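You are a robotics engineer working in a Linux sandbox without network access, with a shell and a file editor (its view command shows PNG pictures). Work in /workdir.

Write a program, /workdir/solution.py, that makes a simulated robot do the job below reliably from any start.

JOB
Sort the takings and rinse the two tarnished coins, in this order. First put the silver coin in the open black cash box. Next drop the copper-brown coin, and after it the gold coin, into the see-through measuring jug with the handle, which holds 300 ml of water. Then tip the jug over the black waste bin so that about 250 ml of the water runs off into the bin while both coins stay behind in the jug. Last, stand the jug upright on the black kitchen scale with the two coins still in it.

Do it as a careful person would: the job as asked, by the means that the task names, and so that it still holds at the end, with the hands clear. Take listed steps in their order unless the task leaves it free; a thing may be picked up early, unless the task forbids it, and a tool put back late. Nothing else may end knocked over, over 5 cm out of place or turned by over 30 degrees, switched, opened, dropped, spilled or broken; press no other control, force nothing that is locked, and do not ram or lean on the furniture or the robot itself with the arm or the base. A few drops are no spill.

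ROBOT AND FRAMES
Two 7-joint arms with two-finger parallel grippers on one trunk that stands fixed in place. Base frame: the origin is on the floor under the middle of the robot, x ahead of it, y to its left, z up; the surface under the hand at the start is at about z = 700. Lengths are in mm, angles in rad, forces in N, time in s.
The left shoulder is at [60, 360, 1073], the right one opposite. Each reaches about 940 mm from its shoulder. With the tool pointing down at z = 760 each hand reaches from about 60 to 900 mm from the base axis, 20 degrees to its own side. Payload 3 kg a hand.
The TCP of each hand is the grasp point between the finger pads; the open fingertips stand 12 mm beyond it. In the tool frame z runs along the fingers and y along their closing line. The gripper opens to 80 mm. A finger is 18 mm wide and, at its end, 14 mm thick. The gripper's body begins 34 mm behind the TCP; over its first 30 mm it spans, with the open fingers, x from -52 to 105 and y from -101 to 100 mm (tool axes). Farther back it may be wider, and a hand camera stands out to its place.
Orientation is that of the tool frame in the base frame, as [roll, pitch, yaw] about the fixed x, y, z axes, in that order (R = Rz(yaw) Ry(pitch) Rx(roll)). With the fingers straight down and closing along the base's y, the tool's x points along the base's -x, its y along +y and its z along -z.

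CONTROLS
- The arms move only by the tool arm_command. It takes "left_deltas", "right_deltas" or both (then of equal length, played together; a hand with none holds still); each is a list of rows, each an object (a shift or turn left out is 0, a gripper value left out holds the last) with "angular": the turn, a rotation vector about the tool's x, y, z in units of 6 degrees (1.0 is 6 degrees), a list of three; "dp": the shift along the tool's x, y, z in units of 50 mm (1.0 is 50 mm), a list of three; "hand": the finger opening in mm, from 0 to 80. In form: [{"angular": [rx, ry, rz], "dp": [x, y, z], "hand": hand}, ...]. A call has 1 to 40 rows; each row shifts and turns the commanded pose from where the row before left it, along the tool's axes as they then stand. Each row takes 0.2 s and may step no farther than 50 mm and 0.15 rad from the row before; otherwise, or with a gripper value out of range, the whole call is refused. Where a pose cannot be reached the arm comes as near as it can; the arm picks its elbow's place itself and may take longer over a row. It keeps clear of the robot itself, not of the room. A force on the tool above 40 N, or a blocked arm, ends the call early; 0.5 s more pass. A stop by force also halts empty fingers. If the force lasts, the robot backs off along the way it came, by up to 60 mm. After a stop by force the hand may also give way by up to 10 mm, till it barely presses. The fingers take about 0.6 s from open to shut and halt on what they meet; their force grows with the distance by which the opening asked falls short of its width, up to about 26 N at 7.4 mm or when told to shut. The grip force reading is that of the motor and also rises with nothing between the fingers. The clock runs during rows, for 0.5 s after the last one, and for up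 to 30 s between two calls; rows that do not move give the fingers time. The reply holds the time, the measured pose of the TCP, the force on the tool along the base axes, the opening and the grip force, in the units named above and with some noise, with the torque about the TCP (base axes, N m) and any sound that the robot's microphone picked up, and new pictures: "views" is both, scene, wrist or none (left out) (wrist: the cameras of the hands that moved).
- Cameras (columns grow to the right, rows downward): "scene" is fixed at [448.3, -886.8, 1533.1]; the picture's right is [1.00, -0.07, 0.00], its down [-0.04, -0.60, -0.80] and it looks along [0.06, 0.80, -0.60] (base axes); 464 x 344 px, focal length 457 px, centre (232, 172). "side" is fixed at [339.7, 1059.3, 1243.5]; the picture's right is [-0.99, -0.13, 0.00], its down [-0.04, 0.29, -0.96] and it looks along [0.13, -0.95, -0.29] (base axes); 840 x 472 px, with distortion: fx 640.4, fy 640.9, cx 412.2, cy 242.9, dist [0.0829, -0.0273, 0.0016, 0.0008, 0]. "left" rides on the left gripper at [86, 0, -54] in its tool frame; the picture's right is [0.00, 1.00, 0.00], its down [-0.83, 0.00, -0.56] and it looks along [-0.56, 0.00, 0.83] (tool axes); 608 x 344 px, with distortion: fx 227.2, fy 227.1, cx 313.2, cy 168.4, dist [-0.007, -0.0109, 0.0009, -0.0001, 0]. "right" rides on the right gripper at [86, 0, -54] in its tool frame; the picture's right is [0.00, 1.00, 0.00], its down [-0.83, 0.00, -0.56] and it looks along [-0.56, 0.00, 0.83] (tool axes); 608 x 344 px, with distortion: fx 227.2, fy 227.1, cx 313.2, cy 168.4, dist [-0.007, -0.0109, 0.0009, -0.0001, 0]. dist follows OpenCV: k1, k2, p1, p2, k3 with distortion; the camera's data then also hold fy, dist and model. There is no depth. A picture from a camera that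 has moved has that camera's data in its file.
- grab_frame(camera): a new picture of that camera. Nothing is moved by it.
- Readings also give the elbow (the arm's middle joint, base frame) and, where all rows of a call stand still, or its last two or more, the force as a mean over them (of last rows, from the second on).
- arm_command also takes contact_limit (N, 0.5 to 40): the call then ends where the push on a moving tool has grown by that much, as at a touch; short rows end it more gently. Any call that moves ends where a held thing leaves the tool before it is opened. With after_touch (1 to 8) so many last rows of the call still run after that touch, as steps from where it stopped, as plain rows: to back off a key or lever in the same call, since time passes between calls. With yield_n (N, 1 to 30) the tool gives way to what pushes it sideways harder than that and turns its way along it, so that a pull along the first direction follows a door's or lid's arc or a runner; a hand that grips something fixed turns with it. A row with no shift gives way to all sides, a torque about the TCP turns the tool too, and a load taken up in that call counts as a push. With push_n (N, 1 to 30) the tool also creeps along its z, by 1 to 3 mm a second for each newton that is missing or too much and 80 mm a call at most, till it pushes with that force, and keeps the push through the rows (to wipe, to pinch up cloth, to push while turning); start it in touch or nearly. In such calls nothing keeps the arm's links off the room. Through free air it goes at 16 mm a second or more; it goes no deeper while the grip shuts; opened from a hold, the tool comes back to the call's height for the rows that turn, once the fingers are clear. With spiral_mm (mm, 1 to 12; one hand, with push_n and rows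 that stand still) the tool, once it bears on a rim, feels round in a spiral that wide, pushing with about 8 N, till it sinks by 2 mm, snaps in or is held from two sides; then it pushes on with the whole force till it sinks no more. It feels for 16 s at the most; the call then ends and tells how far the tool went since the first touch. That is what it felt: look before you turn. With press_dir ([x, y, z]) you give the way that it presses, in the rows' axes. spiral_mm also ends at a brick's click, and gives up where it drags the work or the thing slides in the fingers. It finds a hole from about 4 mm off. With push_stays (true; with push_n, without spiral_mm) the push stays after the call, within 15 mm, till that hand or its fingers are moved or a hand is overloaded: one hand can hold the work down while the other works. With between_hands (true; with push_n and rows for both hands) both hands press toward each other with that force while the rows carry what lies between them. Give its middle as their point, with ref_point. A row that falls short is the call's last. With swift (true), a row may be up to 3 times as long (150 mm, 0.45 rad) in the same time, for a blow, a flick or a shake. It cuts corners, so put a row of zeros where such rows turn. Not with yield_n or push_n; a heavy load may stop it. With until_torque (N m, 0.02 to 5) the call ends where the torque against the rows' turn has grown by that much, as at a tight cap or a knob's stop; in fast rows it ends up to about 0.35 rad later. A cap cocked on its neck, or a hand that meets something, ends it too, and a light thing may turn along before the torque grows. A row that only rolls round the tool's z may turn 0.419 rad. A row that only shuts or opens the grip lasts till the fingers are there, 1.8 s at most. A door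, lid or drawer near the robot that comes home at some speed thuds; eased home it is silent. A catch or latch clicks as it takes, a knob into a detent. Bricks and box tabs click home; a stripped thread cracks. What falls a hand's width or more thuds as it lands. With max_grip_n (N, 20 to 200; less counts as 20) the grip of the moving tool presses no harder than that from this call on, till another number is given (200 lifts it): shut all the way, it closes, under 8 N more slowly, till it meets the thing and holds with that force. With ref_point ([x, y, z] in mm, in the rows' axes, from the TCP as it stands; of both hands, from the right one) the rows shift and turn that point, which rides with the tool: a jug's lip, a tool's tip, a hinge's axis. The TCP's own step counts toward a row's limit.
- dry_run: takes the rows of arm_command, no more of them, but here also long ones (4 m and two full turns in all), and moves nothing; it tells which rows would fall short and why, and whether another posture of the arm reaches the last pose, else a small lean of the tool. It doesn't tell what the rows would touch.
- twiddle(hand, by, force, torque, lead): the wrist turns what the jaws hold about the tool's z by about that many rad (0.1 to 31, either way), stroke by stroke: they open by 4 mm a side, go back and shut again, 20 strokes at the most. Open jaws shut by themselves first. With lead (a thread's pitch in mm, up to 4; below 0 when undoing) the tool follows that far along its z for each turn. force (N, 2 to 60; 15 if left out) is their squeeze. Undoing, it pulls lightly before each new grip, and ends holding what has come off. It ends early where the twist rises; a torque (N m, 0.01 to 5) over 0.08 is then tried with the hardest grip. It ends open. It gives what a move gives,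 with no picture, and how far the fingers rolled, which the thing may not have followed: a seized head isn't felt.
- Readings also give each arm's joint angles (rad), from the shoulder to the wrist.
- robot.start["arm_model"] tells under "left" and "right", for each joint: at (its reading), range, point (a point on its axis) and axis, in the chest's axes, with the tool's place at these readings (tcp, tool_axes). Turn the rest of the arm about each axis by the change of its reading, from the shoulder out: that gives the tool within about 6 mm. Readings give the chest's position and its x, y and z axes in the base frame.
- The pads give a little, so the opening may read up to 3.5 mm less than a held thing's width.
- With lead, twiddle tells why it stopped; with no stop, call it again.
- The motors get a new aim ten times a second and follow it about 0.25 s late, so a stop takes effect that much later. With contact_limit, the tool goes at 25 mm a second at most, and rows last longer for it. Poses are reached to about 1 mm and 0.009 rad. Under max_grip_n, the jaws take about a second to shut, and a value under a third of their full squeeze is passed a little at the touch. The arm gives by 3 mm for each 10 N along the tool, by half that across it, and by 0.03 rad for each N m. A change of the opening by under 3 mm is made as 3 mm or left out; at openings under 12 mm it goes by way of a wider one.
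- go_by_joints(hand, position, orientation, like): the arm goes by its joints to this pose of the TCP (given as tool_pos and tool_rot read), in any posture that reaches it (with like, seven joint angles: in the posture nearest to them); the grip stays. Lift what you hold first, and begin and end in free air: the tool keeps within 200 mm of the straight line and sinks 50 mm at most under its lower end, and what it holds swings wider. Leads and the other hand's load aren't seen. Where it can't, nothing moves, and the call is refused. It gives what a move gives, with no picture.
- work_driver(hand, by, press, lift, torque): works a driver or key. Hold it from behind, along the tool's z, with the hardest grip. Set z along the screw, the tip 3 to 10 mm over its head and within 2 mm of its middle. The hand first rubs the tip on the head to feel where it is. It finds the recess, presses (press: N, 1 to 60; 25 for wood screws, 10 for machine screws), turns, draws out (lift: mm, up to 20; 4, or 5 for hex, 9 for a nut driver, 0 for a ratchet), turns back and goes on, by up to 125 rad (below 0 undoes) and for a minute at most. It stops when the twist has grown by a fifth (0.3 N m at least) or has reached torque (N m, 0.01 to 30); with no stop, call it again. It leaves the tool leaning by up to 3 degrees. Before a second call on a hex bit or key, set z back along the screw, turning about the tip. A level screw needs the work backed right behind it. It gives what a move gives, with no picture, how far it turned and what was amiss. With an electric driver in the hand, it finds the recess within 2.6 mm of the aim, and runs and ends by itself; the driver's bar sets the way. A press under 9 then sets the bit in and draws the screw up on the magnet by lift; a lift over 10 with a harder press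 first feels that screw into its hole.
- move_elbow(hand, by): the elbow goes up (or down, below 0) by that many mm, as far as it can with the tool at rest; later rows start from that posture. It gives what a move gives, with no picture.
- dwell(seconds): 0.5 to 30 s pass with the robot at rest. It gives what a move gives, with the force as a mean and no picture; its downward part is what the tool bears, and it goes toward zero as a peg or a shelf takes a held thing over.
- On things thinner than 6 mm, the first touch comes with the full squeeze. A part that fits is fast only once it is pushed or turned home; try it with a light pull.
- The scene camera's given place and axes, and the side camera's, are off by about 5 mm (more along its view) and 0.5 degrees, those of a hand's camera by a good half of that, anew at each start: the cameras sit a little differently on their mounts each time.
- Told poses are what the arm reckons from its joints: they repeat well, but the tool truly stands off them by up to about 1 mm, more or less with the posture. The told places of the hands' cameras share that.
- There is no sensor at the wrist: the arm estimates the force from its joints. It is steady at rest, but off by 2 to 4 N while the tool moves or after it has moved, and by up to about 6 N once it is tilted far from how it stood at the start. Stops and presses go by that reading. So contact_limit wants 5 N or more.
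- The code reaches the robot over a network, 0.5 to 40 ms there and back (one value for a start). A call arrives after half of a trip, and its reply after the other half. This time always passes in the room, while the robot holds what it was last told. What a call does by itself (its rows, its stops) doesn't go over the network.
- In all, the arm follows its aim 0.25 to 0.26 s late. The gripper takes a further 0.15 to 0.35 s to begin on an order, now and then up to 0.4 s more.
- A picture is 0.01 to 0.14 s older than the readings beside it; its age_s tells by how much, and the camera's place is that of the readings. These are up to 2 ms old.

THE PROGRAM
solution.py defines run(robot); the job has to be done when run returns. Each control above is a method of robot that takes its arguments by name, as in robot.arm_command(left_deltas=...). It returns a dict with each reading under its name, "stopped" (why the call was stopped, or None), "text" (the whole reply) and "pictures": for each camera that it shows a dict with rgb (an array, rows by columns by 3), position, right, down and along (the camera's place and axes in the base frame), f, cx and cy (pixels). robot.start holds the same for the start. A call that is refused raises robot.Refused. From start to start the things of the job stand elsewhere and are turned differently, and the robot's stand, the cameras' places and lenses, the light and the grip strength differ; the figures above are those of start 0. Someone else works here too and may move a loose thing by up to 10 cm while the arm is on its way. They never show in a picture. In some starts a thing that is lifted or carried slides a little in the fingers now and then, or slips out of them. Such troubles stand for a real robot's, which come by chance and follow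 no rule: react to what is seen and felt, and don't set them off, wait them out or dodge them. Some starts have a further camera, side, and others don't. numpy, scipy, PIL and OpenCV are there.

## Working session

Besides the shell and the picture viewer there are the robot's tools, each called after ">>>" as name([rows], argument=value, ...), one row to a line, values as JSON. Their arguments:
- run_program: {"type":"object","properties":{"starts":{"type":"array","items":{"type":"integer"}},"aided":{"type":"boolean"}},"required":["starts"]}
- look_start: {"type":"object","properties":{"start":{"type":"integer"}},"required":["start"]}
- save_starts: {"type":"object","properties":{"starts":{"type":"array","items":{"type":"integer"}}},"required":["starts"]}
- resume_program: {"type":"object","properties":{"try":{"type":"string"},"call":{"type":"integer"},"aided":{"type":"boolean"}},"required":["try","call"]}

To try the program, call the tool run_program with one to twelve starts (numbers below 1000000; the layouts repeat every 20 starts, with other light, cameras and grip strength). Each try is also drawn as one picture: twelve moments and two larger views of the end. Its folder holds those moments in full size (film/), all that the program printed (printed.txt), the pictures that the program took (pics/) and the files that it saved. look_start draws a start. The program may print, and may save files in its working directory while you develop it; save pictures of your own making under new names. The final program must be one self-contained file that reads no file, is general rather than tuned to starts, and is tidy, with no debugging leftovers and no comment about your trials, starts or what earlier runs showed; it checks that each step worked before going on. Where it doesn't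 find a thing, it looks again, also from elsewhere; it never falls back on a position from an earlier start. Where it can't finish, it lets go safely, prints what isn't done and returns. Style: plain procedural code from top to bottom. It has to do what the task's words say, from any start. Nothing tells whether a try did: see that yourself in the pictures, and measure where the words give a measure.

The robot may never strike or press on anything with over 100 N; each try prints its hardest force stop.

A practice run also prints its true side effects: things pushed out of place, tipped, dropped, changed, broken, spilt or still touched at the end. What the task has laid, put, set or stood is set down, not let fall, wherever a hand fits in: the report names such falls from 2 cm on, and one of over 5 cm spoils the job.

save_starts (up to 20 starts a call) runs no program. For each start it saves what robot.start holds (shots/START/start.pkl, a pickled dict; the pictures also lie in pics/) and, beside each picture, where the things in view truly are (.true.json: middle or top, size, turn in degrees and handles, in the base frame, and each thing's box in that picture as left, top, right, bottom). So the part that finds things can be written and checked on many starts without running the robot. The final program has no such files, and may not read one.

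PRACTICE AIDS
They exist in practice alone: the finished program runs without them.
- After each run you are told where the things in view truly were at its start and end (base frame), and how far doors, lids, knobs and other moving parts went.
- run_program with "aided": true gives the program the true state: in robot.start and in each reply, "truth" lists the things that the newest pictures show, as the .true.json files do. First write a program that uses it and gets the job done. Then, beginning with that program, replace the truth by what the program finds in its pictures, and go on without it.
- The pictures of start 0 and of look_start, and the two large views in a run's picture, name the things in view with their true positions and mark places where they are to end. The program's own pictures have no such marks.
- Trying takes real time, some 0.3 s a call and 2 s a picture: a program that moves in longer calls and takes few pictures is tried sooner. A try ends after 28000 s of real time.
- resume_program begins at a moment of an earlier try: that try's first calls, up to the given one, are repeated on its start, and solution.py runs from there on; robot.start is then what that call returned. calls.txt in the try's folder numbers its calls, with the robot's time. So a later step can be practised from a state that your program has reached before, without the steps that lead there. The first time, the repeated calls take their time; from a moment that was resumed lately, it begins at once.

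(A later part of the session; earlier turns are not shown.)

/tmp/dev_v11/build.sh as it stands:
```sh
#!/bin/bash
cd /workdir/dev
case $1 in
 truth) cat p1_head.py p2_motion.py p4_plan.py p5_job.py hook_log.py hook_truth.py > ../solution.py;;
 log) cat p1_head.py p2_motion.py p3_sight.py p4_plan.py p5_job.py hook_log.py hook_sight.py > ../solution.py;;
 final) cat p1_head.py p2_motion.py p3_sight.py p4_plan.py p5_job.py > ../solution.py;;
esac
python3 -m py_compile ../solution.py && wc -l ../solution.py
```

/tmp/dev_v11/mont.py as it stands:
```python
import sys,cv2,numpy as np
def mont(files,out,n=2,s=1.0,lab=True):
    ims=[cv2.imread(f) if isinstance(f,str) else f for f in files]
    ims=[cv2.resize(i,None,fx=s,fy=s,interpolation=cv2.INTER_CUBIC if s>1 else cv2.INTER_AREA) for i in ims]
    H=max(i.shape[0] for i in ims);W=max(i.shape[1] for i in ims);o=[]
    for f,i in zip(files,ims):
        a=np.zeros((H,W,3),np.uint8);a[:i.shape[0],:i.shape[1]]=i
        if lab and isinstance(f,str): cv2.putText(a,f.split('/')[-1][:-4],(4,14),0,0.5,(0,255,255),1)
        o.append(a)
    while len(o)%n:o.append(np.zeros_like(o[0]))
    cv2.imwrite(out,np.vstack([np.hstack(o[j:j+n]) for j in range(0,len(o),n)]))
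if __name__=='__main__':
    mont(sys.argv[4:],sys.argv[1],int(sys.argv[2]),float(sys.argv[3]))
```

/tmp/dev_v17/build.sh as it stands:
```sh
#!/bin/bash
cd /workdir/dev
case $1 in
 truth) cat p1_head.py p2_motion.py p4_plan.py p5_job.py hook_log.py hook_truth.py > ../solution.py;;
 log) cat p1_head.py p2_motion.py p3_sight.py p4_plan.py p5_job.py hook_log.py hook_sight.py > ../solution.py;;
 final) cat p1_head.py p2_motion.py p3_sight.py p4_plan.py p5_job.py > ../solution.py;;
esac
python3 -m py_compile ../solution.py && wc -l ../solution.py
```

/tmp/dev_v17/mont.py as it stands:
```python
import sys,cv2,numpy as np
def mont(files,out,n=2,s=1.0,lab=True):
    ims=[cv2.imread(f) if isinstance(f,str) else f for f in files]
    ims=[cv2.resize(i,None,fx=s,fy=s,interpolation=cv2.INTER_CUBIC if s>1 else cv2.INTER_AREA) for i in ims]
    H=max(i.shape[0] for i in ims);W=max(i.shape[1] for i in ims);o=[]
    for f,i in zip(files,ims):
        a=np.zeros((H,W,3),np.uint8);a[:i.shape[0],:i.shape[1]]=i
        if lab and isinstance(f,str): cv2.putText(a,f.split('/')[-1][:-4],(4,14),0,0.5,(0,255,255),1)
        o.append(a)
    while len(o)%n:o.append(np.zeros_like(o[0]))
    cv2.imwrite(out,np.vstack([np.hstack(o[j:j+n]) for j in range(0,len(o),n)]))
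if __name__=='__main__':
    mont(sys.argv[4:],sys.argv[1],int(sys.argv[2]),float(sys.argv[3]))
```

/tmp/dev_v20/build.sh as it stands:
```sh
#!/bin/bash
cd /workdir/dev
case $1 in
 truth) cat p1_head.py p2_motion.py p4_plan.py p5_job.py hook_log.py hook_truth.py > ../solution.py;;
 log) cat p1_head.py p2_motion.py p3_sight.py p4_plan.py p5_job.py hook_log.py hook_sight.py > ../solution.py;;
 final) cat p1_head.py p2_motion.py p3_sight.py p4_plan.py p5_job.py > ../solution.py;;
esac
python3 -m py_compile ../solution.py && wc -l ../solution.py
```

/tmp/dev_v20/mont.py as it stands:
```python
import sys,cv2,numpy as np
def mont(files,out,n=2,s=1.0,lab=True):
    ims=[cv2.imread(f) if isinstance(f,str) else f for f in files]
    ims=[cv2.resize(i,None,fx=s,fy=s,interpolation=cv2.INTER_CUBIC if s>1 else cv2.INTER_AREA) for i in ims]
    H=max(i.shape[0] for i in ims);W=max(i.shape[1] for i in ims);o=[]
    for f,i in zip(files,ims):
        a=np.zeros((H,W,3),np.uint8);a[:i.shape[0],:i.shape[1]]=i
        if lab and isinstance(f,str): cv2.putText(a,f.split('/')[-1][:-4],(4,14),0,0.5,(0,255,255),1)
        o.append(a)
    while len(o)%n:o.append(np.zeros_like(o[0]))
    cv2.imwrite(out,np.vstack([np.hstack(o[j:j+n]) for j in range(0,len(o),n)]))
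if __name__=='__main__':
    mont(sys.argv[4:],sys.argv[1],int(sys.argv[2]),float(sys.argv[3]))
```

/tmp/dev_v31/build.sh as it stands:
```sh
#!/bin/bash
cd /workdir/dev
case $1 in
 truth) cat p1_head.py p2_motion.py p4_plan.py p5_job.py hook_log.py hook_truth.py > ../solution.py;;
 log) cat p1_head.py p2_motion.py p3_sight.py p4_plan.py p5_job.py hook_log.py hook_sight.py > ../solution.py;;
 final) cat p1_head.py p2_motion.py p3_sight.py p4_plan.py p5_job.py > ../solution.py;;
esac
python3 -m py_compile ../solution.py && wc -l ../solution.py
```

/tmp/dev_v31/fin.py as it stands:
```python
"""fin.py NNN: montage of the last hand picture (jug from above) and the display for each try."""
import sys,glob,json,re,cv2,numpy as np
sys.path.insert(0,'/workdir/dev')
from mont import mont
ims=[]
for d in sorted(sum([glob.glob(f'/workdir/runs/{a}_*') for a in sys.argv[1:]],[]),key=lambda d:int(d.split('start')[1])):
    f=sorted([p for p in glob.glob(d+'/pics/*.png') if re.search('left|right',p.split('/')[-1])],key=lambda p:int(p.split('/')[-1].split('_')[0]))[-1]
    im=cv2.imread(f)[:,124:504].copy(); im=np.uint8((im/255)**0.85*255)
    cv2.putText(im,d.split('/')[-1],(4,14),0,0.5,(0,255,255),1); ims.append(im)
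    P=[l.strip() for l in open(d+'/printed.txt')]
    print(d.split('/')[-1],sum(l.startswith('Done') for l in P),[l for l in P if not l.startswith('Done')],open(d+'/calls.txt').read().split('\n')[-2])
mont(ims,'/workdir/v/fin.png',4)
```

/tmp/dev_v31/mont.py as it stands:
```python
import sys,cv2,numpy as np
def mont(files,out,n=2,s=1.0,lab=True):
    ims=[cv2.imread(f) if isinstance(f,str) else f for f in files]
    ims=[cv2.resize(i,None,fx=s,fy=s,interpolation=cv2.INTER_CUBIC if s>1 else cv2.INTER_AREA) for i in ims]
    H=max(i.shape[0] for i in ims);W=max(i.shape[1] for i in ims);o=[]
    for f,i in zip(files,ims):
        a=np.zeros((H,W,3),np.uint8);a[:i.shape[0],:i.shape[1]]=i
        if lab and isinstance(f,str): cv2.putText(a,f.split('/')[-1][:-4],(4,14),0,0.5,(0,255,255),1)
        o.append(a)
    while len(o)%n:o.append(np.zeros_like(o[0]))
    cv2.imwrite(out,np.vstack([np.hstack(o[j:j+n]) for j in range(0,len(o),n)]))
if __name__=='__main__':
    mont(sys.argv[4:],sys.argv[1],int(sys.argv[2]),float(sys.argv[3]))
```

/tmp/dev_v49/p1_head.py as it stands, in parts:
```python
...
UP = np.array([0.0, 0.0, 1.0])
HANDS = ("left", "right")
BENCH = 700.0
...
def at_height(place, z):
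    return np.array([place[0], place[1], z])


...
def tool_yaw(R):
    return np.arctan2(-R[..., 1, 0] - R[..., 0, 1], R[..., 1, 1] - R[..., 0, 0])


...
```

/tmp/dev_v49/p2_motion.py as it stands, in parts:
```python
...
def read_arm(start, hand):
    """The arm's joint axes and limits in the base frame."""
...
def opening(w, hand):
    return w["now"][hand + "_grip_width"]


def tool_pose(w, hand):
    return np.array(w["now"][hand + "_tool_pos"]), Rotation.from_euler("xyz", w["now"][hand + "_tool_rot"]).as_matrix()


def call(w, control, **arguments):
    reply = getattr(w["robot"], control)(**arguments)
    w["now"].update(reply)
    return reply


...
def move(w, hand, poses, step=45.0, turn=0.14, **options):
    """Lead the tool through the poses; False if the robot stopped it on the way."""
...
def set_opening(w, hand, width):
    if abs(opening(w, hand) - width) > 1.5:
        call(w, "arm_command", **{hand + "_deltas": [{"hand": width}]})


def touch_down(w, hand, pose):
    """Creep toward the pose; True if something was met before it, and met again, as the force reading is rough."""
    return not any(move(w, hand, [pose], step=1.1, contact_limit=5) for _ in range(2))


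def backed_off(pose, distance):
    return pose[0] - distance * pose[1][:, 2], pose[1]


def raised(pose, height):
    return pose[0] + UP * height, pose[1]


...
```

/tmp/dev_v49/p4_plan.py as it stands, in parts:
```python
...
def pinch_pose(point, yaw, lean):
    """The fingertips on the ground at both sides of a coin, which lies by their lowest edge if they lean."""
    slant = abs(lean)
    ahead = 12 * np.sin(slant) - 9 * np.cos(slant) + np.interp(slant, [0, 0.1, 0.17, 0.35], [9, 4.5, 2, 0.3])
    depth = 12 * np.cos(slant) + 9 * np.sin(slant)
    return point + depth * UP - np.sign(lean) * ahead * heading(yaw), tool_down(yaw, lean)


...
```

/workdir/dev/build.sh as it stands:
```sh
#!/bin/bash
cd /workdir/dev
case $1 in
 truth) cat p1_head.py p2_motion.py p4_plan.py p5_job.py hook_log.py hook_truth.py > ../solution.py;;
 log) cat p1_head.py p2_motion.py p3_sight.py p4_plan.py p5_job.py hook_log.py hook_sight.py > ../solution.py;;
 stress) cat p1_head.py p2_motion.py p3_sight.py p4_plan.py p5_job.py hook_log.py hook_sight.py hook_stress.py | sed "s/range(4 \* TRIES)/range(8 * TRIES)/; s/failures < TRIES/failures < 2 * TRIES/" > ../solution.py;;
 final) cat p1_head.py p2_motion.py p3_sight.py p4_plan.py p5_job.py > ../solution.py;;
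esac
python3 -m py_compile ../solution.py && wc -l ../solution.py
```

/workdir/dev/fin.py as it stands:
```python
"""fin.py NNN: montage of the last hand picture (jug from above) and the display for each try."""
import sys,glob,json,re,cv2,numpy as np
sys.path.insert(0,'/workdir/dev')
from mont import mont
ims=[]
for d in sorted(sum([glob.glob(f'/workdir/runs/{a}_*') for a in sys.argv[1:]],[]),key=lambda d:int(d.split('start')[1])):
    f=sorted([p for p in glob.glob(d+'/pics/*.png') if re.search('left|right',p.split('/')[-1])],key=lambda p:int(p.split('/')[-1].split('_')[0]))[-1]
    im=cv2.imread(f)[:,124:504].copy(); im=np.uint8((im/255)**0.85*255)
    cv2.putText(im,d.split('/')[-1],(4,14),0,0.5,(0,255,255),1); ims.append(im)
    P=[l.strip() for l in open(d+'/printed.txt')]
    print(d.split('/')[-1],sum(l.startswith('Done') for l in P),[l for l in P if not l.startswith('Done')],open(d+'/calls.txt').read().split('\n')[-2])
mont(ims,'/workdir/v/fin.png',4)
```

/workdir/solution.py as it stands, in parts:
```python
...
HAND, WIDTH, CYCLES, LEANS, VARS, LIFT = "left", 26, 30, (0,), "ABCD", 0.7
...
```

>>> resume_program(try="049_start147", call=74, aided=true)

```text
start 147: the program ran to its end; ended at 2903 s after 1013 calls; force stops 6, the hardest at 52 N; side effects: coin is still touched; picture: runs/056_start147/film.png
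truly, at the start (base frame, mm): coin middle [378.0, 18.0, 701.0], turned -135.0 degrees; cash box middle [566.0, -332.0, 726.0], turned 135.0 degrees; coin middle [324.0, -52.0, 701.0], turned -156.0 degrees; measuring jug middle [528.0, -8.0, 772.0], turned -9.0 degrees; coin middle [605.0, 244.0, 701.0], turned -135.0 degrees; waste bin middle [820.0, 311.0, 835.0], turned -135.0 degrees; kitchen scale pan top [819.0, -69.0, 718.0], turned -135.0 degrees
truly, at the end (base frame, mm): coin middle [536.0, -262.0, 705.0], turned 27.0 degrees; cash box middle [566.0, -332.0, 727.0], turned 135.0 degrees; coin middle [82.0, -56.0, 141.0], turned -2.0 degrees; measuring jug middle [528.0, -8.0, 772.0], turned -9.0 degrees; coin middle [605.0, 244.0, 701.0], turned -135.0 degrees; waste bin middle [820.0, 311.0, 835.0], turned -135.0 degrees; kitchen scale pan top [819.0, -69.0, 718.0], turned -135.0 degrees
truly, parts that move: kitchen scale tare button slides from 0 (shut) to 2 (open) mm: -0 at the start, -0 to -0 on the way, -0 at the end; cupboard door turns from 0 (shut) to 110 (open) degrees: 0 at the start, 0 to 0 on the way, 0 at the end; cash box lid turns from 0 (shut) to 105 (open) degrees: 105 at the start, 105 to 105 on the way, 105 at the end
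('A', 0) 30 z 32.0 ['1.1/0.0!', '1.0/0.0', '4.9/0.0', '7.0/0.0', '9.2/0.0', '12.7/0.0', '15.3/0.0', '18.3/0.0', '21.6/0.0', '24.1/0.0', '26.3/0.0', '29.6/0.0', '34.3/0.0', '40.7/0.0', '43.3/0.0', '44.5/0.0', '44.5/0.0', '44.5/0.0', '44.4/0.0', '44.7/0.0', '44.8/0.0', '44.1/0.0', '44.5/0.0', '44.1/0.0', '44.8/0.0', '45.0/0.0', '45.2/0.0', '45.0/0.0', '44.8/0.0', '44.9/0.0']
('B', 0) 30 z 32.5 ['1.3/22.9!', '3.0/0.0', '4.9/0.0', '7.5/0.0', '10.0/0.0', '13.2/0.0', '16.3/0.0', '18.6/0.0', '22.3/0.0', '24.6/0.0', '27.7/0.0', '30.7/0.0', '40.5/0.0', '41.1/0.0', '42.9/0.0', '44.4/0.0', '44.4/0.0', '44.3/0.0', '44.3/0.0', '44.9/0.0', '44.7/0.0', '44.1/0.0', '44.0/0.0', '44.1/0.0', '45.1/0.0', '45.1/0.0', '45.2/0.0', '44.9/0.0', '45.0/0.0', '44.7/0.0']
('C', 0) 30 z 32.8 ['1.3/0.0!', '3.0/0.0', '6.0/0.0', '8.8/0.0', '10.9/0.0', '14.1/0.0', '17.0/0.0', '20.0/0.0', '22.6/0.0', '24.8/0.0', '28.1/0.0', '31.0/0.0', '40.5/0.0', '42.4/0.0', '43.9/0.0', '44.3/0.0', '44.4/0.0', '44.4/0.0', '44.1/0.0', '44.8/0.0', '44.1/0.0', '44.9/0.2', '44.1/0.0', '44.1/0.0', '45.1/0.0', '45.1/0.0', '45.8/0.0', '44.8/0.0', '45.0/0.4', '44.7/0.0']
('D', 0) 30 z 33.1 ['1.3/0.0', '4.1/0.0', '6.8/0.0', '8.8/0.0', '11.8/0.0', '14.6/0.0', '17.4/0.0', '20.7/0.0', '23.4/0.0', '26.0/0.0', '29.2/0.0', '32.1/0.0', '40.7/0.0', '42.3/0.0', '43.9/0.0', '44.4/0.0', '44.4/0.0', '44.4/0.0', '44.8/0.0', '44.7/0.0', '44.2/0.0', '45.0/0.0', '44.0/0.0', '44.7/0.0', '44.6/0.0', '45.0/0.0', '45.7/0.0', '44.8/0.0', '44.9/0.0', '45.0/0.0']
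grip force 30.9
```

```bash
cd /workdir/dev; cat > x_close.py <<'EOF'


def run(robot):
    w = {"robot": robot, "now": dict(robot.start), "arm": {hand: read_arm(robot.start, hand) for hand in HANDS}}
    hand, width = HAND, WIDTH
    rng = np.random.default_rng(SEED)
    yaw0 = tool_yaw(tool_pose(w, hand)[1])
    home = np.array([*HOME, BENCH])
    def coin():
        t = robot.grab_frame(camera=hand)["truth"]; t = t["things"] if isinstance(t, dict) else t
        c = [x for x in t if x["name"] == "coin" and abs(max(x["size"][:2]) - width) < 0.6]
        return np.array(c[0]["centre"]) - UP if c else None
    def grip(v, **o): return call(w, "arm_command", **{hand + "_deltas": [{"hand": v}]}, **o)["stopped"]
    c = coin(); res = {}
    def go_home(c):
        p, R = tool_pose(w, hand)
        move(w, hand, [(p + 5 * UP, R), (p + 5 * UP + home - c, R), (p + 0.5 * UP + home - c, R)], step=10)
        set_opening(w, hand, 42)
        return coin()
    move(w, hand, [raised(tool_pose(w, hand), -1.2)]); grip(0); c = go_home(c)
    todo = [(lean, var) for i in range(CYCLES) for lean in LEANS for var in VARS]
    for n, (lean, var) in enumerate(todo):
        if c is None or np.linalg.norm(c - home) > 55:
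            print("coin went", c, "after", n); break
        pose = pinch_pose(c + [*rng.uniform(-2, 2, 2), 0], yaw0 + rng.uniform(-0.3, 0.3), lean)
        move(w, hand, [raised(tool_pose(w, hand), 10), backed_off(pose, 20), raised(pose, 7)], step=12)
        touch_down(w, hand, raised(pose, -7))
        if "P" in var: move(w, hand, [raised(tool_pose(w, hand), -PRESS)])
        z, fz = tool_pose(w, hand)[0][2] - pose[0][2], w["now"][hand + "_ft_force"][2]
        if "C" in var: s = grip(0, max_grip_n=20); grip(0, max_grip_n=200)
        else: s = grip(0)
        o = opening(w, hand)
        res.setdefault((var, lean), []).append((z, fz, o, bool(s)))
        if o > width - 4 and np.linalg.norm(c - home) > 12:
            c = go_home(c); continue
        if o > width - 4: c = at_height(c + (tool_pose(w, hand)[0] - c) @ tool_pose(w, hand)[1][:, 1] * tool_pose(w, hand)[1][:, 1], BENCH)
        set_opening(w, hand, 42)
        if o < width - 4 or s or n % 7 == 0: c = coin()
    for k, v in sorted(res.items()):
        v = np.array(v); print(k, len(v), "z %.2f+-%.2f fz %.1f width %.1f" % (v[:, 0].mean(), v[:, 0].std(), v[:, 1].mean(), np.median(v[:, 2])), [tuple(np.round(x, 1).tolist()) for x in v if x[3] or x[2] < width - 4])
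    move(w, hand, [raised(tool_pose(w, hand), 30)])
EOF
cat > mkx.sh <<'EOF'
cd /workdir/dev; cat p1_head.py p2_motion.py p4_plan.py > ../solution.py; echo "$1" >> ../solution.py; cat x_close.py >> ../solution.py; python3 -m py_compile ../solution.py
EOF
bash mkx.sh 'HAND, WIDTH, HOME, SEED, CYCLES, LEANS, VARS, PRESS = "left", 26, (370, -115), 1, 60, (0, 0.1), ("A", "P"), 1.5'
```

```text
(no output)
```

>>> resume_program(try="049_start147", call=74, aided=true)

```text
start 147: the program ran to its end; ended at 2100 s after 1373 calls; force stops 6, the hardest at 40 N; side effects: none; picture: runs/057_start147/film.png
truly, at the start (base frame, mm): coin middle [378.0, 18.0, 701.0], turned -135.0 degrees; cash box middle [566.0, -332.0, 726.0], turned 135.0 degrees; coin middle [324.0, -52.0, 701.0], turned -156.0 degrees; measuring jug middle [528.0, -8.0, 772.0], turned -9.0 degrees; coin middle [605.0, 244.0, 701.0], turned -135.0 degrees; waste bin middle [820.0, 311.0, 835.0], turned -135.0 degrees; kitchen scale pan top [819.0, -69.0, 718.0], turned -135.0 degrees
truly, at the end (base frame, mm): coin middle [536.0, -262.0, 705.0], turned 27.0 degrees; cash box middle [566.0, -332.0, 727.0], turned 135.0 degrees; coin middle [370.0, -115.0, 701.0], turned -164.0 degrees; measuring jug middle [528.0, -8.0, 772.0], turned -9.0 degrees; coin middle [605.0, 244.0, 701.0], turned -135.0 degrees; waste bin middle [820.0, 311.0, 835.0], turned -135.0 degrees; kitchen scale pan top [819.0, -69.0, 718.0], turned -135.0 degrees; plywood card middle [629.0, -134.0, 701.0], turned -135.0 degrees; cash box lid middle [474.0, -424.0, 834.0], turned to 105.0 degrees (shut 0.0, open 105.0); kitchen scale tare button middle [706.0, -35.0, 719.0], slid to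 -0.0 (shut 0.0, open 2.0); ink pad middle [725.0, -230.0, 708.0], turned -135.0 degrees; cupboard door middle [478.0, 104.0, 376.0], turned to 0.0 degrees (shut 0.0, open 110.0); kitchen scale middle [806.0, -57.0, 709.0], turned -135.0 degrees
truly, parts that move: kitchen scale tare button slides from 0 (shut) to 2 (open) mm: -0 at the start, -0 to -0 on the way, -0 at the end; cupboard door turns from 0 (shut) to 110 (open) degrees: 0 at the start, 0 to 0 on the way, 0 at the end; cash box lid turns from 0 (shut) to 105 (open) degrees: 105 at the start, 105 to 105 on the way, 105 at the end
('A', 0) 60 z 0.03+-0.11 fz 0.1 width 24.1 []
('A', 0.1) 60 z -0.00+-0.11 fz 0.1 width 24.1 []
('P', 0) 60 z 0.00+-0.10 fz 2.9 width 24.1 [(0.2, 2.9, 24.1, 1.0), (-0.1, 1.6, 24.1, 1.0)]
('P', 0.1) 60 z -0.07+-0.11 fz 2.7 width 24.1 [(-0.2, 5.3, 27.3, 1.0), (0.1, 2.4, 33.6, 1.0)]
```

```bash
cd /workdir/dev; ./build.sh final; cmp ../solution.py /tmp/final_v49.py && echo same
```

```text
1629 ../solution.py
same
```

>>> run_program(starts=[156,157,158,159,160,161,162,163,164,165,166,167])

```text
start 156: the program ran to its end; ended at 262 s after 182 calls; force stops 0; side effects: none; picture: runs/058_start156/film.png
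truly, at the start (base frame, mm): coin middle [466.0, 49.0, 701.0], turned -151.0 degrees; cash box middle [624.0, -302.0, 726.0], turned -36.0 degrees; coin middle [392.0, -39.0, 701.0], turned -135.0 degrees; measuring jug middle [612.0, 8.0, 772.0], turned -44.0 degrees; coin middle [675.0, 244.0, 701.0], turned -135.0 degrees; waste bin middle [891.0, 311.0, 835.0], turned -135.0 degrees; kitchen scale pan top [890.0, -69.0, 718.0], turned -135.0 degrees
truly, at the end (base frame, mm): coin middle [554.0, -287.0, 705.0], turned -69.0 degrees; cash box middle [624.0, -302.0, 727.0], turned -36.0 degrees; coin middle [917.0, -52.0, 723.0], turned 110.0 degrees; measuring jug middle [874.0, -75.0, 790.0], turned -158.0 degrees; waste bin middle [891.0, 311.0, 835.0], turned -135.0 degrees; kitchen scale pan top [890.0, -69.0, 718.0], turned -135.0 degrees
truly, parts that move: cash box lid turns from 0 (shut) to 105 (open) degrees: 105 at the start, 105 to 105 on the way, 105 at the end; kitchen scale tare button slides from 0 (shut) to 2 (open) mm: -0 at the start, -0 to -0 on the way, -0 at the end; cupboard door turns from 0 (shut) to 110 (open) degrees: 0 at the start, 0 to 0 on the way, 0 at the end; cash box key turns from 0 (shut) to 90 (open) degrees: 0 at the start, 0 to 0 on the way, 0 at the end; glass cleaner trigger turns from 0 (shut) to 20 (open) degrees: -0 at the start, -0 to -0 on the way, -0 at the end; mailer lid turns from 0 (shut) to 125 (open) degrees: -0 at the start, -0 to -0 on the way, -0 at the end; equals key slides from 0 (shut) to 2 (open) mm: -0 at the start, -0 to -0 on the way, -0 at the end; plus key slides from 0 (shut) to 2 (open) mm: -0 at the start, -0 to -0 on the way, -0 at the end
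Done: the silver coin into the cash box
Done: the copper coin into the jug
Done: the gold coin into the jug
Done: pouring the water off
Done: the jug onto the scale

start 157: the program ran to its end; ended at 255 s after 173 calls; force stops 0; side effects: none; picture: runs/058_start157/film.png
truly, at the start (base frame, mm): coin middle [515.0, 161.0, 701.0], turned 92.0 degrees; cash box middle [541.0, -168.0, 726.0], turned -54.0 degrees; coin middle [416.0, 36.0, 701.0], turned 104.0 degrees; measuring jug middle [609.0, 100.0, 772.0], turned 61.0 degrees; coin middle [675.0, 315.0, 701.0], turned -135.0 degrees; waste bin middle [891.0, 382.0, 835.0], turned -135.0 degrees; kitchen scale pan top [890.0, 1.0, 718.0], turned -135.0 degrees
truly, at the end (base frame, mm): coin middle [523.0, -180.0, 705.0], turned 137.0 degrees; cash box middle [541.0, -168.0, 727.0], turned -54.0 degrees; coin middle [902.0, -20.0, 723.0], turned 0.0 degrees; measuring jug middle [867.0, 12.0, 790.0], turned 158.0 degrees; coin middle [914.0, 1.0, 723.0], turned 7.0 degrees; waste bin middle [891.0, 382.0, 835.0], turned -135.0 degrees; kitchen scale pan top [890.0, 1.0, 718.0], turned -135.0 degrees
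truly, parts that move: cash box lid turns from 0 (shut) to 105 (open) degrees: 105 at the start, 105 to 105 on the way, 105 at the end; kitchen scale tare button slides from 0 (shut) to 2 (open) mm: -0 at the start, -0 to -0 on the way, -0 at the end; cash box key turns from 0 (shut) to 90 (open) degrees: 0 at the start, 0 to 0 on the way, 0 at the end; cupboard door turns from 0 (shut) to 110 (open) degrees: 0 at the start, 0 to 0 on the way, 0 at the end; mailer lid turns from 0 (shut) to 125 (open) degrees: -0 at the start, -0 to -0 on the way, -0 at the end; minus key slides from 0 (shut) to 2 (open) mm: -0 at the start, -0 to -0 on the way, -0 at the end; point key slides from 0 (shut) to 2 (open) mm: -0 at the start, -0 to -0 on the way, -0 at the end; times key slides from 0 (shut) to 2 (open) mm: -0 at the start, -0 to -0 on the way, -0 at the end
Done: the silver coin into the cash box
Done: the copper coin into the jug
Done: the gold coin into the jug
Done: pouring the water off
Done: the jug onto the scale

start 158: the program ran to its end; ended at 217 s after 138 calls; force stops 0; side effects: none; picture: runs/058_start158/film.png
truly, at the start (base frame, mm): coin middle [398.0, -128.0, 701.0], turned 34.0 degrees; cash box middle [672.0, -305.0, 726.0], turned -17.0 degrees; coin middle [392.0, -188.0, 701.0], turned -120.0 degrees; measuring jug middle [520.0, -65.0, 772.0], turned -90.0 degrees; coin middle [405.0, 150.0, 701.0], turned -90.0 degrees; waste bin middle [510.0, 350.0, 835.0], turned -90.0 degrees; kitchen scale pan top [778.0, 80.0, 718.0], turned -90.0 degrees
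truly, at the end (base frame, mm): coin middle [670.0, -316.0, 705.0], turned 83.0 degrees; cash box middle [672.0, -305.0, 727.0], turned -17.0 degrees; coin middle [798.0, 49.0, 723.0], turned 44.0 degrees; measuring jug middle [791.0, 95.0, 790.0], turned 70.0 degrees; coin middle [773.0, 48.0, 723.0], turned -178.0 degrees; waste bin middle [510.0, 350.0, 835.0], turned -90.0 degrees; kitchen scale pan top [778.0, 80.0, 718.0], turned -90.0 degrees
truly, parts that move: cash box lid turns from 0 (shut) to 105 (open) degrees: 105 at the start, 105 to 105 on the way, 105 at the end; kitchen scale tare button slides from 0 (shut) to 2 (open) mm: -0 at the start, -0 to -0 on the way, -0 at the end; cash box key turns from 0 (shut) to 90 (open) degrees: 0 at the start, 0 to 0 on the way, 0 at the end; cupboard door turns from 0 (shut) to 110 (open) degrees: 0 at the start, 0 to 0 on the way, 0 at the end; mailer lid turns from 0 (shut) to 125 (open) degrees: -0 at the start, -0 to -0 on the way, -0 at the end; equals key slides from 0 (shut) to 2 (open) mm: -0 at the start, -0 to -0 on the way, -0 at the end; plus key slides from 0 (shut) to 2 (open) mm: -0 at the start, -0 to -0 on the way, -0 at the end; minus key slides from 0 (shut) to 2 (open) mm: -0 at the start, -0 to -0 on the way, -0 at the end
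Done: the silver coin into the cash box
Done: the copper coin into the jug
Done: the gold coin into the jug
Done: pouring the water off
Done: the jug onto the scale

start 159: the program ran to its end; ended at 203 s after 137 calls; force stops 0; side effects: none; picture: runs/058_start159/film.png
truly, at the start (base frame, mm): coin middle [414.0, 124.0, 701.0], turned -135.0 degrees; cash box middle [539.0, -209.0, 726.0], turned -43.0 degrees; coin middle [357.0, 67.0, 701.0], turned -135.0 degrees; measuring jug middle [566.0, 112.0, 772.0], turned 83.0 degrees; coin middle [631.0, 332.0, 701.0], turned 87.0 degrees; waste bin middle [856.0, 417.0, 835.0], turned -135.0 degrees; kitchen scale pan top [854.0, 37.0, 718.0], turned -135.0 degrees
truly, at the end (base frame, mm): coin middle [529.0, -222.0, 705.0], turned -88.0 degrees; cash box middle [539.0, -209.0, 727.0], turned -43.0 degrees; coin middle [879.0, 11.0, 723.0], turned -53.0 degrees; measuring jug middle [850.0, 48.0, 790.0], turned 127.0 degrees; coin middle [884.0, 12.0, 725.0], turned 164.0 degrees; waste bin middle [856.0, 417.0, 835.0], turned -135.0 degrees; kitchen scale pan top [854.0, 37.0, 718.0], turned -135.0 degrees
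truly, parts that move: cash box lid turns from 0 (shut) to 105 (open) degrees: 105 at the start, 105 to 105 on the way, 105 at the end; glass cleaner trigger turns from 0 (shut) to 20 (open) degrees: -0 at the start, -0 to -0 on the way, -0 at the end; kitchen scale tare button slides from 0 (shut) to 2 (open) mm: -0 at the start, -0 to -0 on the way, -0 at the end; cash box key turns from 0 (shut) to 90 (open) degrees: 0 at the start, 0 to 0 on the way, 0 at the end; cupboard door turns from 0 (shut) to 110 (open) degrees: 0 at the start, 0 to 0 on the way, 0 at the end; mailer lid turns from 0 (shut) to 125 (open) degrees: -0 at the start, -0 to -0 on the way, -0 at the end; three key slides from 0 (shut) to 2 (open) mm: -0 at the start, -0 to -0 on the way, -0 at the end; point key slides from 0 (shut) to 2 (open) mm: -0 at the start, -0 to -0 on the way, -0 at the end
Done: the silver coin into the cash box
Done: the copper coin into the jug
Done: the gold coin into the jug
Done: pouring the water off
Done: the jug onto the scale

start 160: the program ran to its end; ended at 207 s after 132 calls; force stops 0; side effects: none; picture: runs/058_start160/film.png
truly, at the start (base frame, mm): coin middle [390.0, -129.0, 701.0], turned -98.0 degrees; cash box middle [773.0, -312.0, 726.0], turned -177.0 degrees; coin middle [405.0, -250.0, 701.0], turned -90.0 degrees; measuring jug middle [520.0, -50.0, 772.0], turned 130.0 degrees; coin middle [405.0, 150.0, 701.0], turned -90.0 degrees; waste bin middle [510.0, 350.0, 835.0], turned -90.0 degrees; kitchen scale pan top [778.0, 80.0, 718.0], turned -90.0 degrees
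truly, at the end (base frame, mm): coin middle [776.0, -304.0, 705.0], turned 136.0 degrees; cash box middle [773.0, -312.0, 727.0], turned -177.0 degrees; coin middle [766.0, 50.0, 723.0], turned -139.0 degrees; measuring jug middle [784.0, 96.0, 790.0], turned 72.0 degrees; coin middle [773.0, 48.0, 725.0], turned -37.0 degrees; waste bin middle [510.0, 350.0, 835.0], turned -90.0 degrees; kitchen scale pan top [778.0, 80.0, 718.0], turned -90.0 degrees
truly, parts that move: cash box lid turns from 0 (shut) to 105 (open) degrees: 105 at the start, 105 to 105 on the way, 105 at the end; kitchen scale tare button slides from 0 (shut) to 2 (open) mm: -0 at the start, -0 to -0 on the way, -0 at the end; cash box key turns from 0 (shut) to 90 (open) degrees: 0 at the start, 0 to 0 on the way, 0 at the end; cupboard door turns from 0 (shut) to 110 (open) degrees: 0 at the start, 0 to 0 on the way, 0 at the end; glass cleaner trigger turns from 0 (shut) to 20 (open) degrees: -0 at the start, -0 to -0 on the way, -0 at the end; mailer lid turns from 0 (shut) to 125 (open) degrees: -0 at the start, -0 to -0 on the way, -0 at the end; equals key slides from 0 (shut) to 2 (open) mm: -0 at the start, -0 to -0 on the way, -0 at the end; plus key slides from 0 (shut) to 2 (open) mm: -0 at the start, -0 to -0 on the way, -0 at the end
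Done: the silver coin into the cash box
Done: the copper coin into the jug
Done: the gold coin into the jug
Done: pouring the water off
Done: the jug onto the scale

start 161: the program ran to its end; ended at 232 s after 160 calls; force stops 0; side effects: none; picture: runs/058_start161/film.png
truly, at the start (base frame, mm): coin middle [401.0, 26.0, 701.0], turned -22.0 degrees; cash box middle [540.0, -311.0, 726.0], turned -35.0 degrees; coin middle [322.0, -39.0, 701.0], turned -135.0 degrees; measuring jug middle [522.0, -9.0, 772.0], turned 48.0 degrees; coin middle [605.0, 244.0, 701.0], turned -135.0 degrees; waste bin middle [820.0, 311.0, 835.0], turned -135.0 degrees; kitchen scale pan top [819.0, -69.0, 718.0], turned -135.0 degrees; cash box lid middle [616.0, -205.0, 834.0], turned to 105.0 degrees (shut 0.0, open 105.0)
truly, at the end (base frame, mm): coin middle [538.0, -317.0, 705.0], turned 24.0 degrees; cash box middle [540.0, -311.0, 727.0], turned -35.0 degrees; coin middle [846.0, -94.0, 723.0], turned -11.0 degrees; measuring jug middle [808.0, -64.0, 790.0], turned 145.0 degrees; coin middle [847.0, -95.0, 725.0], turned 42.0 degrees; waste bin middle [820.0, 311.0, 835.0], turned -135.0 degrees; kitchen scale pan top [819.0, -69.0, 718.0], turned -135.0 degrees
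truly, parts that move: cash box lid turns from 0 (shut) to 105 (open) degrees: 105 at the start, 105 to 105 on the way, 105 at the end; glass cleaner trigger turns from 0 (shut) to 20 (open) degrees: -0 at the start, -0 to -0 on the way, -0 at the end; kitchen scale tare button slides from 0 (shut) to 2 (open) mm: -0 at the start, -0 to -0 on the way, -0 at the end; cash box key turns from 0 (shut) to 90 (open) degrees: 0 at the start, 0 to 0 on the way, 0 at the end; cupboard door turns from 0 (shut) to 110 (open) degrees: 0 at the start, 0 to 0 on the way, 0 at the end; mailer lid turns from 0 (shut) to 125 (open) degrees: -0 at the start, -0 to -0 on the way, -0 at the end; equals key slides from 0 (shut) to 2 (open) mm: -0 at the start, -0 to -0 on the way, -0 at the end; plus key slides from 0 (shut) to 2 (open) mm: -0 at the start, -0 to -0 on the way, -0 at the end
Done: the silver coin into the cash box
Done: the copper coin into the jug
Done: the gold coin into the jug
Done: pouring the water off
Done: the jug onto the scale

start 162: the program ran to its end; ended at 210 s after 146 calls; force stops 0; side effects: none; picture: runs/058_start162/film.png
truly, at the start (base frame, mm): coin middle [449.0, 88.0, 701.0], turned -135.0 degrees; cash box middle [595.0, -269.0, 726.0], turned 144.0 degrees; coin middle [420.0, 54.0, 701.0], turned 37.0 degrees; measuring jug middle [561.0, 37.0, 772.0], turned -35.0 degrees; coin middle [656.0, 313.0, 701.0], turned -118.0 degrees; waste bin middle [891.0, 382.0, 835.0], turned -135.0 degrees; kitchen scale pan top [890.0, 2.0, 718.0], turned -135.0 degrees
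truly, at the end (base frame, mm): coin middle [606.0, -252.0, 705.0], turned -174.0 degrees; cash box middle [595.0, -269.0, 727.0], turned 144.0 degrees; coin middle [909.0, 5.0, 723.0], turned -119.0 degrees; measuring jug middle [863.0, 17.0, 790.0], turned 150.0 degrees; waste bin middle [891.0, 382.0, 835.0], turned -135.0 degrees; kitchen scale pan top [890.0, 2.0, 718.0], turned -135.0 degrees
truly, parts that move: cash box lid turns from 0 (shut) to 105 (open) degrees: 105 at the start, 105 to 105 on the way, 105 at the end; cash box key turns from 0 (shut) to 90 (open) degrees: 0 at the start, 0 to 0 on the way, 0 at the end; kitchen scale tare button slides from 0 (shut) to 2 (open) mm: -0 at the start, -0 to -0 on the way, -0 at the end; cupboard door turns from 0 (shut) to 110 (open) degrees: 0 at the start, 0 to 0 on the way, 0 at the end; mailer lid turns from 0 (shut) to 125 (open) degrees: -0 at the start, -0 to -0 on the way, -0 at the end; equals key slides from 0 (shut) to 2 (open) mm: -0 at the start, -0 to -0 on the way, -0 at the end; plus key slides from 0 (shut) to 2 (open) mm: -0 at the start, -0 to -0 on the way, -0 at the end; top drawer slides from 0 (shut) to 380 (open) mm: 0 at the start, 0 to 0 on the way, 0 at the end
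Done: the silver coin into the cash box
Done: the copper coin into the jug
Done: the gold coin into the jug
Done: pouring the water off
Done: the jug onto the scale

start 163: the program ran to its end; ended at 194 s after 134 calls; force stops 0; side effects: none; picture: runs/058_start163/film.png
truly, at the start (base frame, mm): coin middle [461.0, 153.0, 701.0], turned -164.0 degrees; cash box middle [570.0, -250.0, 726.0], turned -46.0 degrees; coin middle [392.0, 81.0, 701.0], turned 65.0 degrees; measuring jug middle [594.0, 115.0, 772.0], turned 46.0 degrees; coin middle [640.0, 350.0, 701.0], turned -135.0 degrees; waste bin middle [856.0, 417.0, 835.0], turned -135.0 degrees; kitchen scale pan top [854.0, 37.0, 718.0], turned -135.0 degrees; cash box lid middle [663.0, -160.0, 834.0], turned to 105.0 degrees (shut 0.0, open 105.0)
truly, at the end (base frame, mm): coin middle [562.0, -260.0, 705.0], turned -67.0 degrees; cash box middle [570.0, -250.0, 727.0], turned -46.0 degrees; coin middle [871.0, 8.0, 723.0], turned 109.0 degrees; measuring jug middle [842.0, 47.0, 790.0], turned 130.0 degrees; coin middle [885.0, 28.0, 723.0], turned -25.0 degrees; waste bin middle [856.0, 417.0, 835.0], turned -135.0 degrees; kitchen scale pan top [854.0, 37.0, 718.0], turned -135.0 degrees
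truly, parts that move: cash box lid turns from 0 (shut) to 105 (open) degrees: 105 at the start, 105 to 105 on the way, 105 at the end; glass cleaner trigger turns from 0 (shut) to 20 (open) degrees: -0 at the start, -0 to -0 on the way, -0 at the end; kitchen scale tare button slides from 0 (shut) to 2 (open) mm: -0 at the start, -0 to -0 on the way, -0 at the end; cupboard door turns from 0 (shut) to 110 (open) degrees: 0 at the start, 0 to 0 on the way, 0 at the end; cash box key turns from 0 (shut) to 90 (open) degrees: 0 at the start, 0 to 0 on the way, 0 at the end; mailer lid turns from 0 (shut) to 125 (open) degrees: -0 at the start, -0 to -0 on the way, -0 at the end; equals key slides from 0 (shut) to 2 (open) mm: -0 at the start, -0 to -0 on the way, -0 at the end; plus key slides from 0 (shut) to 2 (open) mm: -0 at the start, -0 to -0 on the way, -0 at the end
Done: the silver coin into the cash box
Done: the copper coin into the jug
Done: the gold coin into the jug
Done: pouring the water off
Done: the jug onto the scale

start 164: the program ran to its end; ended at 219 s after 142 calls; force stops 0; side effects: none; picture: runs/058_start164/film.png
truly, at the start (base frame, mm): coin middle [447.0, 167.0, 701.0], turned -174.0 degrees; cash box middle [603.0, -239.0, 726.0], turned -23.0 degrees; coin middle [334.0, 40.0, 701.0], turned 114.0 degrees; measuring jug middle [560.0, 107.0, 772.0], turned 134.0 degrees; coin middle [640.0, 350.0, 701.0], turned -135.0 degrees; waste bin middle [856.0, 417.0, 835.0], turned -135.0 degrees; kitchen scale pan top [854.0, 37.0, 718.0], turned -135.0 degrees; cash box lid middle [653.0, -119.0, 834.0], turned to 105.0 degrees (shut 0.0, open 105.0)
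truly, at the end (base frame, mm): coin middle [596.0, -253.0, 705.0], turned -61.0 degrees; cash box middle [603.0, -239.0, 727.0], turned -23.0 degrees; coin middle [866.0, 7.0, 723.0], turned -127.0 degrees; measuring jug middle [851.0, 51.0, 790.0], turned 121.0 degrees; coin middle [888.0, 18.0, 723.0], turned -59.0 degrees; waste bin middle [856.0, 417.0, 835.0], turned -135.0 degrees; kitchen scale pan top [854.0, 37.0, 718.0], turned -135.0 degrees
truly, parts that move: cash box lid turns from 0 (shut) to 105 (open) degrees: 105 at the start, 105 to 105 on the way, 105 at the end; glass cleaner trigger turns from 0 (shut) to 20 (open) degrees: -0 at the start, -0 to -0 on the way, -0 at the end; kitchen scale tare button slides from 0 (shut) to 2 (open) mm: -0 at the start, -0 to -0 on the way, -0 at the end; cupboard door turns from 0 (shut) to 110 (open) degrees: 0 at the start, 0 to 0 on the way, 0 at the end; cash box key turns from 0 (shut) to 90 (open) degrees: 0 at the start, 0 to 0 on the way, 0 at the end; mailer lid turns from 0 (shut) to 125 (open) degrees: -0 at the start, -0 to -0 on the way, -0 at the end; equals key slides from 0 (shut) to 2 (open) mm: -0 at the start, -0 to -0 on the way, -0 at the end; plus key slides from 0 (shut) to 2 (open) mm: -0 at the start, -0 to -0 on the way, -0 at the end
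Done: the silver coin into the cash box
Done: the copper coin into the jug
Done: the gold coin into the jug
Done: pouring the water off
Done: the jug onto the scale

start 165: the program ran to its end; ended at 201 s after 137 calls; force stops 0; side effects: none; picture: runs/058_start165/film.png
truly, at the start (base frame, mm): coin middle [394.0, 26.0, 701.0], turned 121.0 degrees; cash box middle [520.0, -336.0, 726.0], turned 149.0 degrees; coin middle [338.0, -25.0, 701.0], turned -80.0 degrees; measuring jug middle [538.0, 17.0, 772.0], turned -51.0 degrees; coin middle [605.0, 244.0, 701.0], turned -135.0 degrees; waste bin middle [820.0, 311.0, 835.0], turned -135.0 degrees; kitchen scale pan top [819.0, -69.0, 718.0], turned -135.0 degrees
truly, at the end (base frame, mm): coin middle [527.0, -325.0, 705.0], turned 30.0 degrees; cash box middle [520.0, -336.0, 727.0], turned 149.0 degrees; coin middle [852.0, -74.0, 723.0], turned 13.0 degrees; measuring jug middle [807.0, -57.0, 790.0], turned 141.0 degrees; coin middle [838.0, -94.0, 723.0], turned 41.0 degrees; waste bin middle [820.0, 311.0, 835.0], turned -135.0 degrees; kitchen scale pan top [819.0, -69.0, 718.0], turned -135.0 degrees
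truly, parts that move: glass cleaner trigger turns from 0 (shut) to 20 (open) degrees: -0 at the start, -0 to -0 on the way, -0 at the end; kitchen scale tare button slides from 0 (shut) to 2 (open) mm: -0 at the start, -0 to -0 on the way, -0 at the end; cash box key turns from 0 (shut) to 90 (open) degrees: 0 at the start, 0 to 0 on the way, 0 at the end; cupboard door turns from 0 (shut) to 110 (open) degrees: 0 at the start, 0 to 0 on the way, 0 at the end; cash box lid turns from 0 (shut) to 105 (open) degrees: 105 at the start, 105 to 105 on the way, 105 at the end; mailer lid turns from 0 (shut) to 125 (open) degrees: -0 at the start, -0 to -0 on the way, -0 at the end; equals key slides from 0 (shut) to 2 (open) mm: -0 at the start, -0 to -0 on the way, -0 at the end; plus key slides from 0 (shut) to 2 (open) mm: -0 at the start, -0 to -0 on the way, -0 at the end
Done: the silver coin into the cash box
Done: the copper coin into the jug
Done: the gold coin into the jug
Done: pouring the water off
Done: the jug onto the scale

start 166: the program ran to its end; ended at 224 s after 141 calls; force stops 0; side effects: none; picture: runs/058_start166/film.png
truly, at the start (base frame, mm): coin middle [447.0, -190.0, 701.0], turned 32.0 degrees; cash box middle [803.0, -319.0, 726.0], turned 9.0 degrees; coin middle [455.0, -300.0, 701.0], turned -90.0 degrees; measuring jug middle [553.0, -127.0, 772.0], turned -65.0 degrees; coin middle [455.0, 100.0, 701.0], turned -90.0 degrees; waste bin middle [560.0, 300.0, 835.0], turned -90.0 degrees; kitchen scale pan top [828.0, 30.0, 718.0], turned -90.0 degrees; cash box lid middle [784.0, -190.0, 834.0], turned to 105.0 degrees (shut 0.0, open 105.0)
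truly, at the end (base frame, mm): coin middle [811.0, -350.0, 705.0], turned -177.0 degrees; cash box middle [803.0, -319.0, 727.0], turned 9.0 degrees; coin middle [855.0, 6.0, 723.0], turned 153.0 degrees; measuring jug middle [829.0, 47.0, 790.0], turned 112.0 degrees; coin middle [832.0, -2.0, 723.0], turned -146.0 degrees; waste bin middle [560.0, 300.0, 835.0], turned -90.0 degrees; kitchen scale pan top [828.0, 30.0, 718.0], turned -90.0 degrees
truly, parts that move: cash box lid turns from 0 (shut) to 105 (open) degrees: 105 at the start, 105 to 105 on the way, 105 at the end; kitchen scale tare button slides from 0 (shut) to 2 (open) mm: -0 at the start, -0 to -0 on the way, -0 at the end; cash box key turns from 0 (shut) to 90 (open) degrees: 0 at the start, 0 to 0 on the way, 0 at the end; cupboard door turns from 0 (shut) to 110 (open) degrees: 0 at the start, 0 to 0 on the way, 0 at the end; mailer lid turns from 0 (shut) to 125 (open) degrees: -0 at the start, -0 to -0 on the way, -0 at the end; equals key slides from 0 (shut) to 2 (open) mm: -0 at the start, -0 to -0 on the way, -0 at the end; plus key slides from 0 (shut) to 2 (open) mm: -0 at the start, -0 to -0 on the way, -0 at the end; minus key slides from 0 (shut) to 2 (open) mm: -0 at the start, -0 to -0 on the way, -0 at the end
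Done: the silver coin into the cash box
Done: the copper coin into the jug
Done: the gold coin into the jug
Done: pouring the water off
Done: the jug onto the scale

start 167: the program ran to its end; ended at 208 s after 144 calls; force stops 0; side effects: none; picture: runs/058_start167/film.png
truly, at the start (base frame, mm): coin middle [378.0, 18.0, 701.0], turned -135.0 degrees; cash box middle [566.0, -332.0, 726.0], turned 135.0 degrees; coin middle [324.0, -52.0, 701.0], turned -156.0 degrees; measuring jug middle [528.0, -8.0, 772.0], turned -9.0 degrees; coin middle [605.0, 244.0, 701.0], turned -135.0 degrees; waste bin middle [820.0, 311.0, 835.0], turned -135.0 degrees; kitchen scale pan top [819.0, -69.0, 718.0], turned -135.0 degrees
truly, at the end (base frame, mm): coin middle [577.0, -318.0, 705.0], turned 150.0 degrees; cash box middle [566.0, -332.0, 727.0], turned 135.0 degrees; coin middle [837.0, -98.0, 723.0], turned -31.0 degrees; measuring jug middle [808.0, -59.0, 790.0], turned 128.0 degrees; coin middle [822.0, -106.0, 725.0], turned 38.0 degrees; waste bin middle [820.0, 311.0, 835.0], turned -135.0 degrees; kitchen scale pan top [819.0, -69.0, 718.0], turned -135.0 degrees
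truly, parts that move: glass cleaner trigger turns from 0 (shut) to 20 (open) degrees: -0 at the start, -0 to -0 on the way, -0 at the end; cash box lid turns from 0 (shut) to 105 (open) degrees: 105 at the start, 105 to 105 on the way, 105 at the end; kitchen scale tare button slides from 0 (shut) to 2 (open) mm: -0 at the start, -0 to -0 on the way, -0 at the end; cash box key turns from 0 (shut) to 90 (open) degrees: 0 at the start, 0 to 0 on the way, 0 at the end; cupboard door turns from 0 (shut) to 110 (open) degrees: 0 at the start, 0 to 0 on the way, 0 at the end; mailer lid turns from 0 (shut) to 125 (open) degrees: -0 at the start, -0 to -0 on the way, -0 at the end; equals key slides from 0 (shut) to 2 (open) mm: -0 at the start, -0 to -0 on the way, -0 at the end; plus key slides from 0 (shut) to 2 (open) mm: -0 at the start, -0 to -0 on the way, -0 at the end
Done: the silver coin into the cash box
Done: the copper coin into the jug
Done: the gold coin into the jug
Done: pouring the water off
Done: the jug onto the scale
```

```bash
cd /workdir/dev; python3 fin.py 058 | cut -c1-60
```

```text
058_start156 5 [] 182 262.0 s arm_command
058_start157 5 [] 173 254.8 s arm_command
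058_start158 5 [] 138 217.2 s arm_command
058_start159 5 [] 137 202.9 s arm_command
058_start160 5 [] 132 206.7 s arm_command
058_start161 5 [] 160 231.7 s arm_command
058_start162 5 [] 146 209.6 s arm_command
058_start163 5 [] 134 193.7 s arm_command
058_start164 5 [] 142 218.7 s arm_command
058_start165 5 [] 137 201.3 s arm_command
058_start166 5 [] 141 223.8 s arm_command
058_start167 5 [] 144 208.3 s arm_command
```

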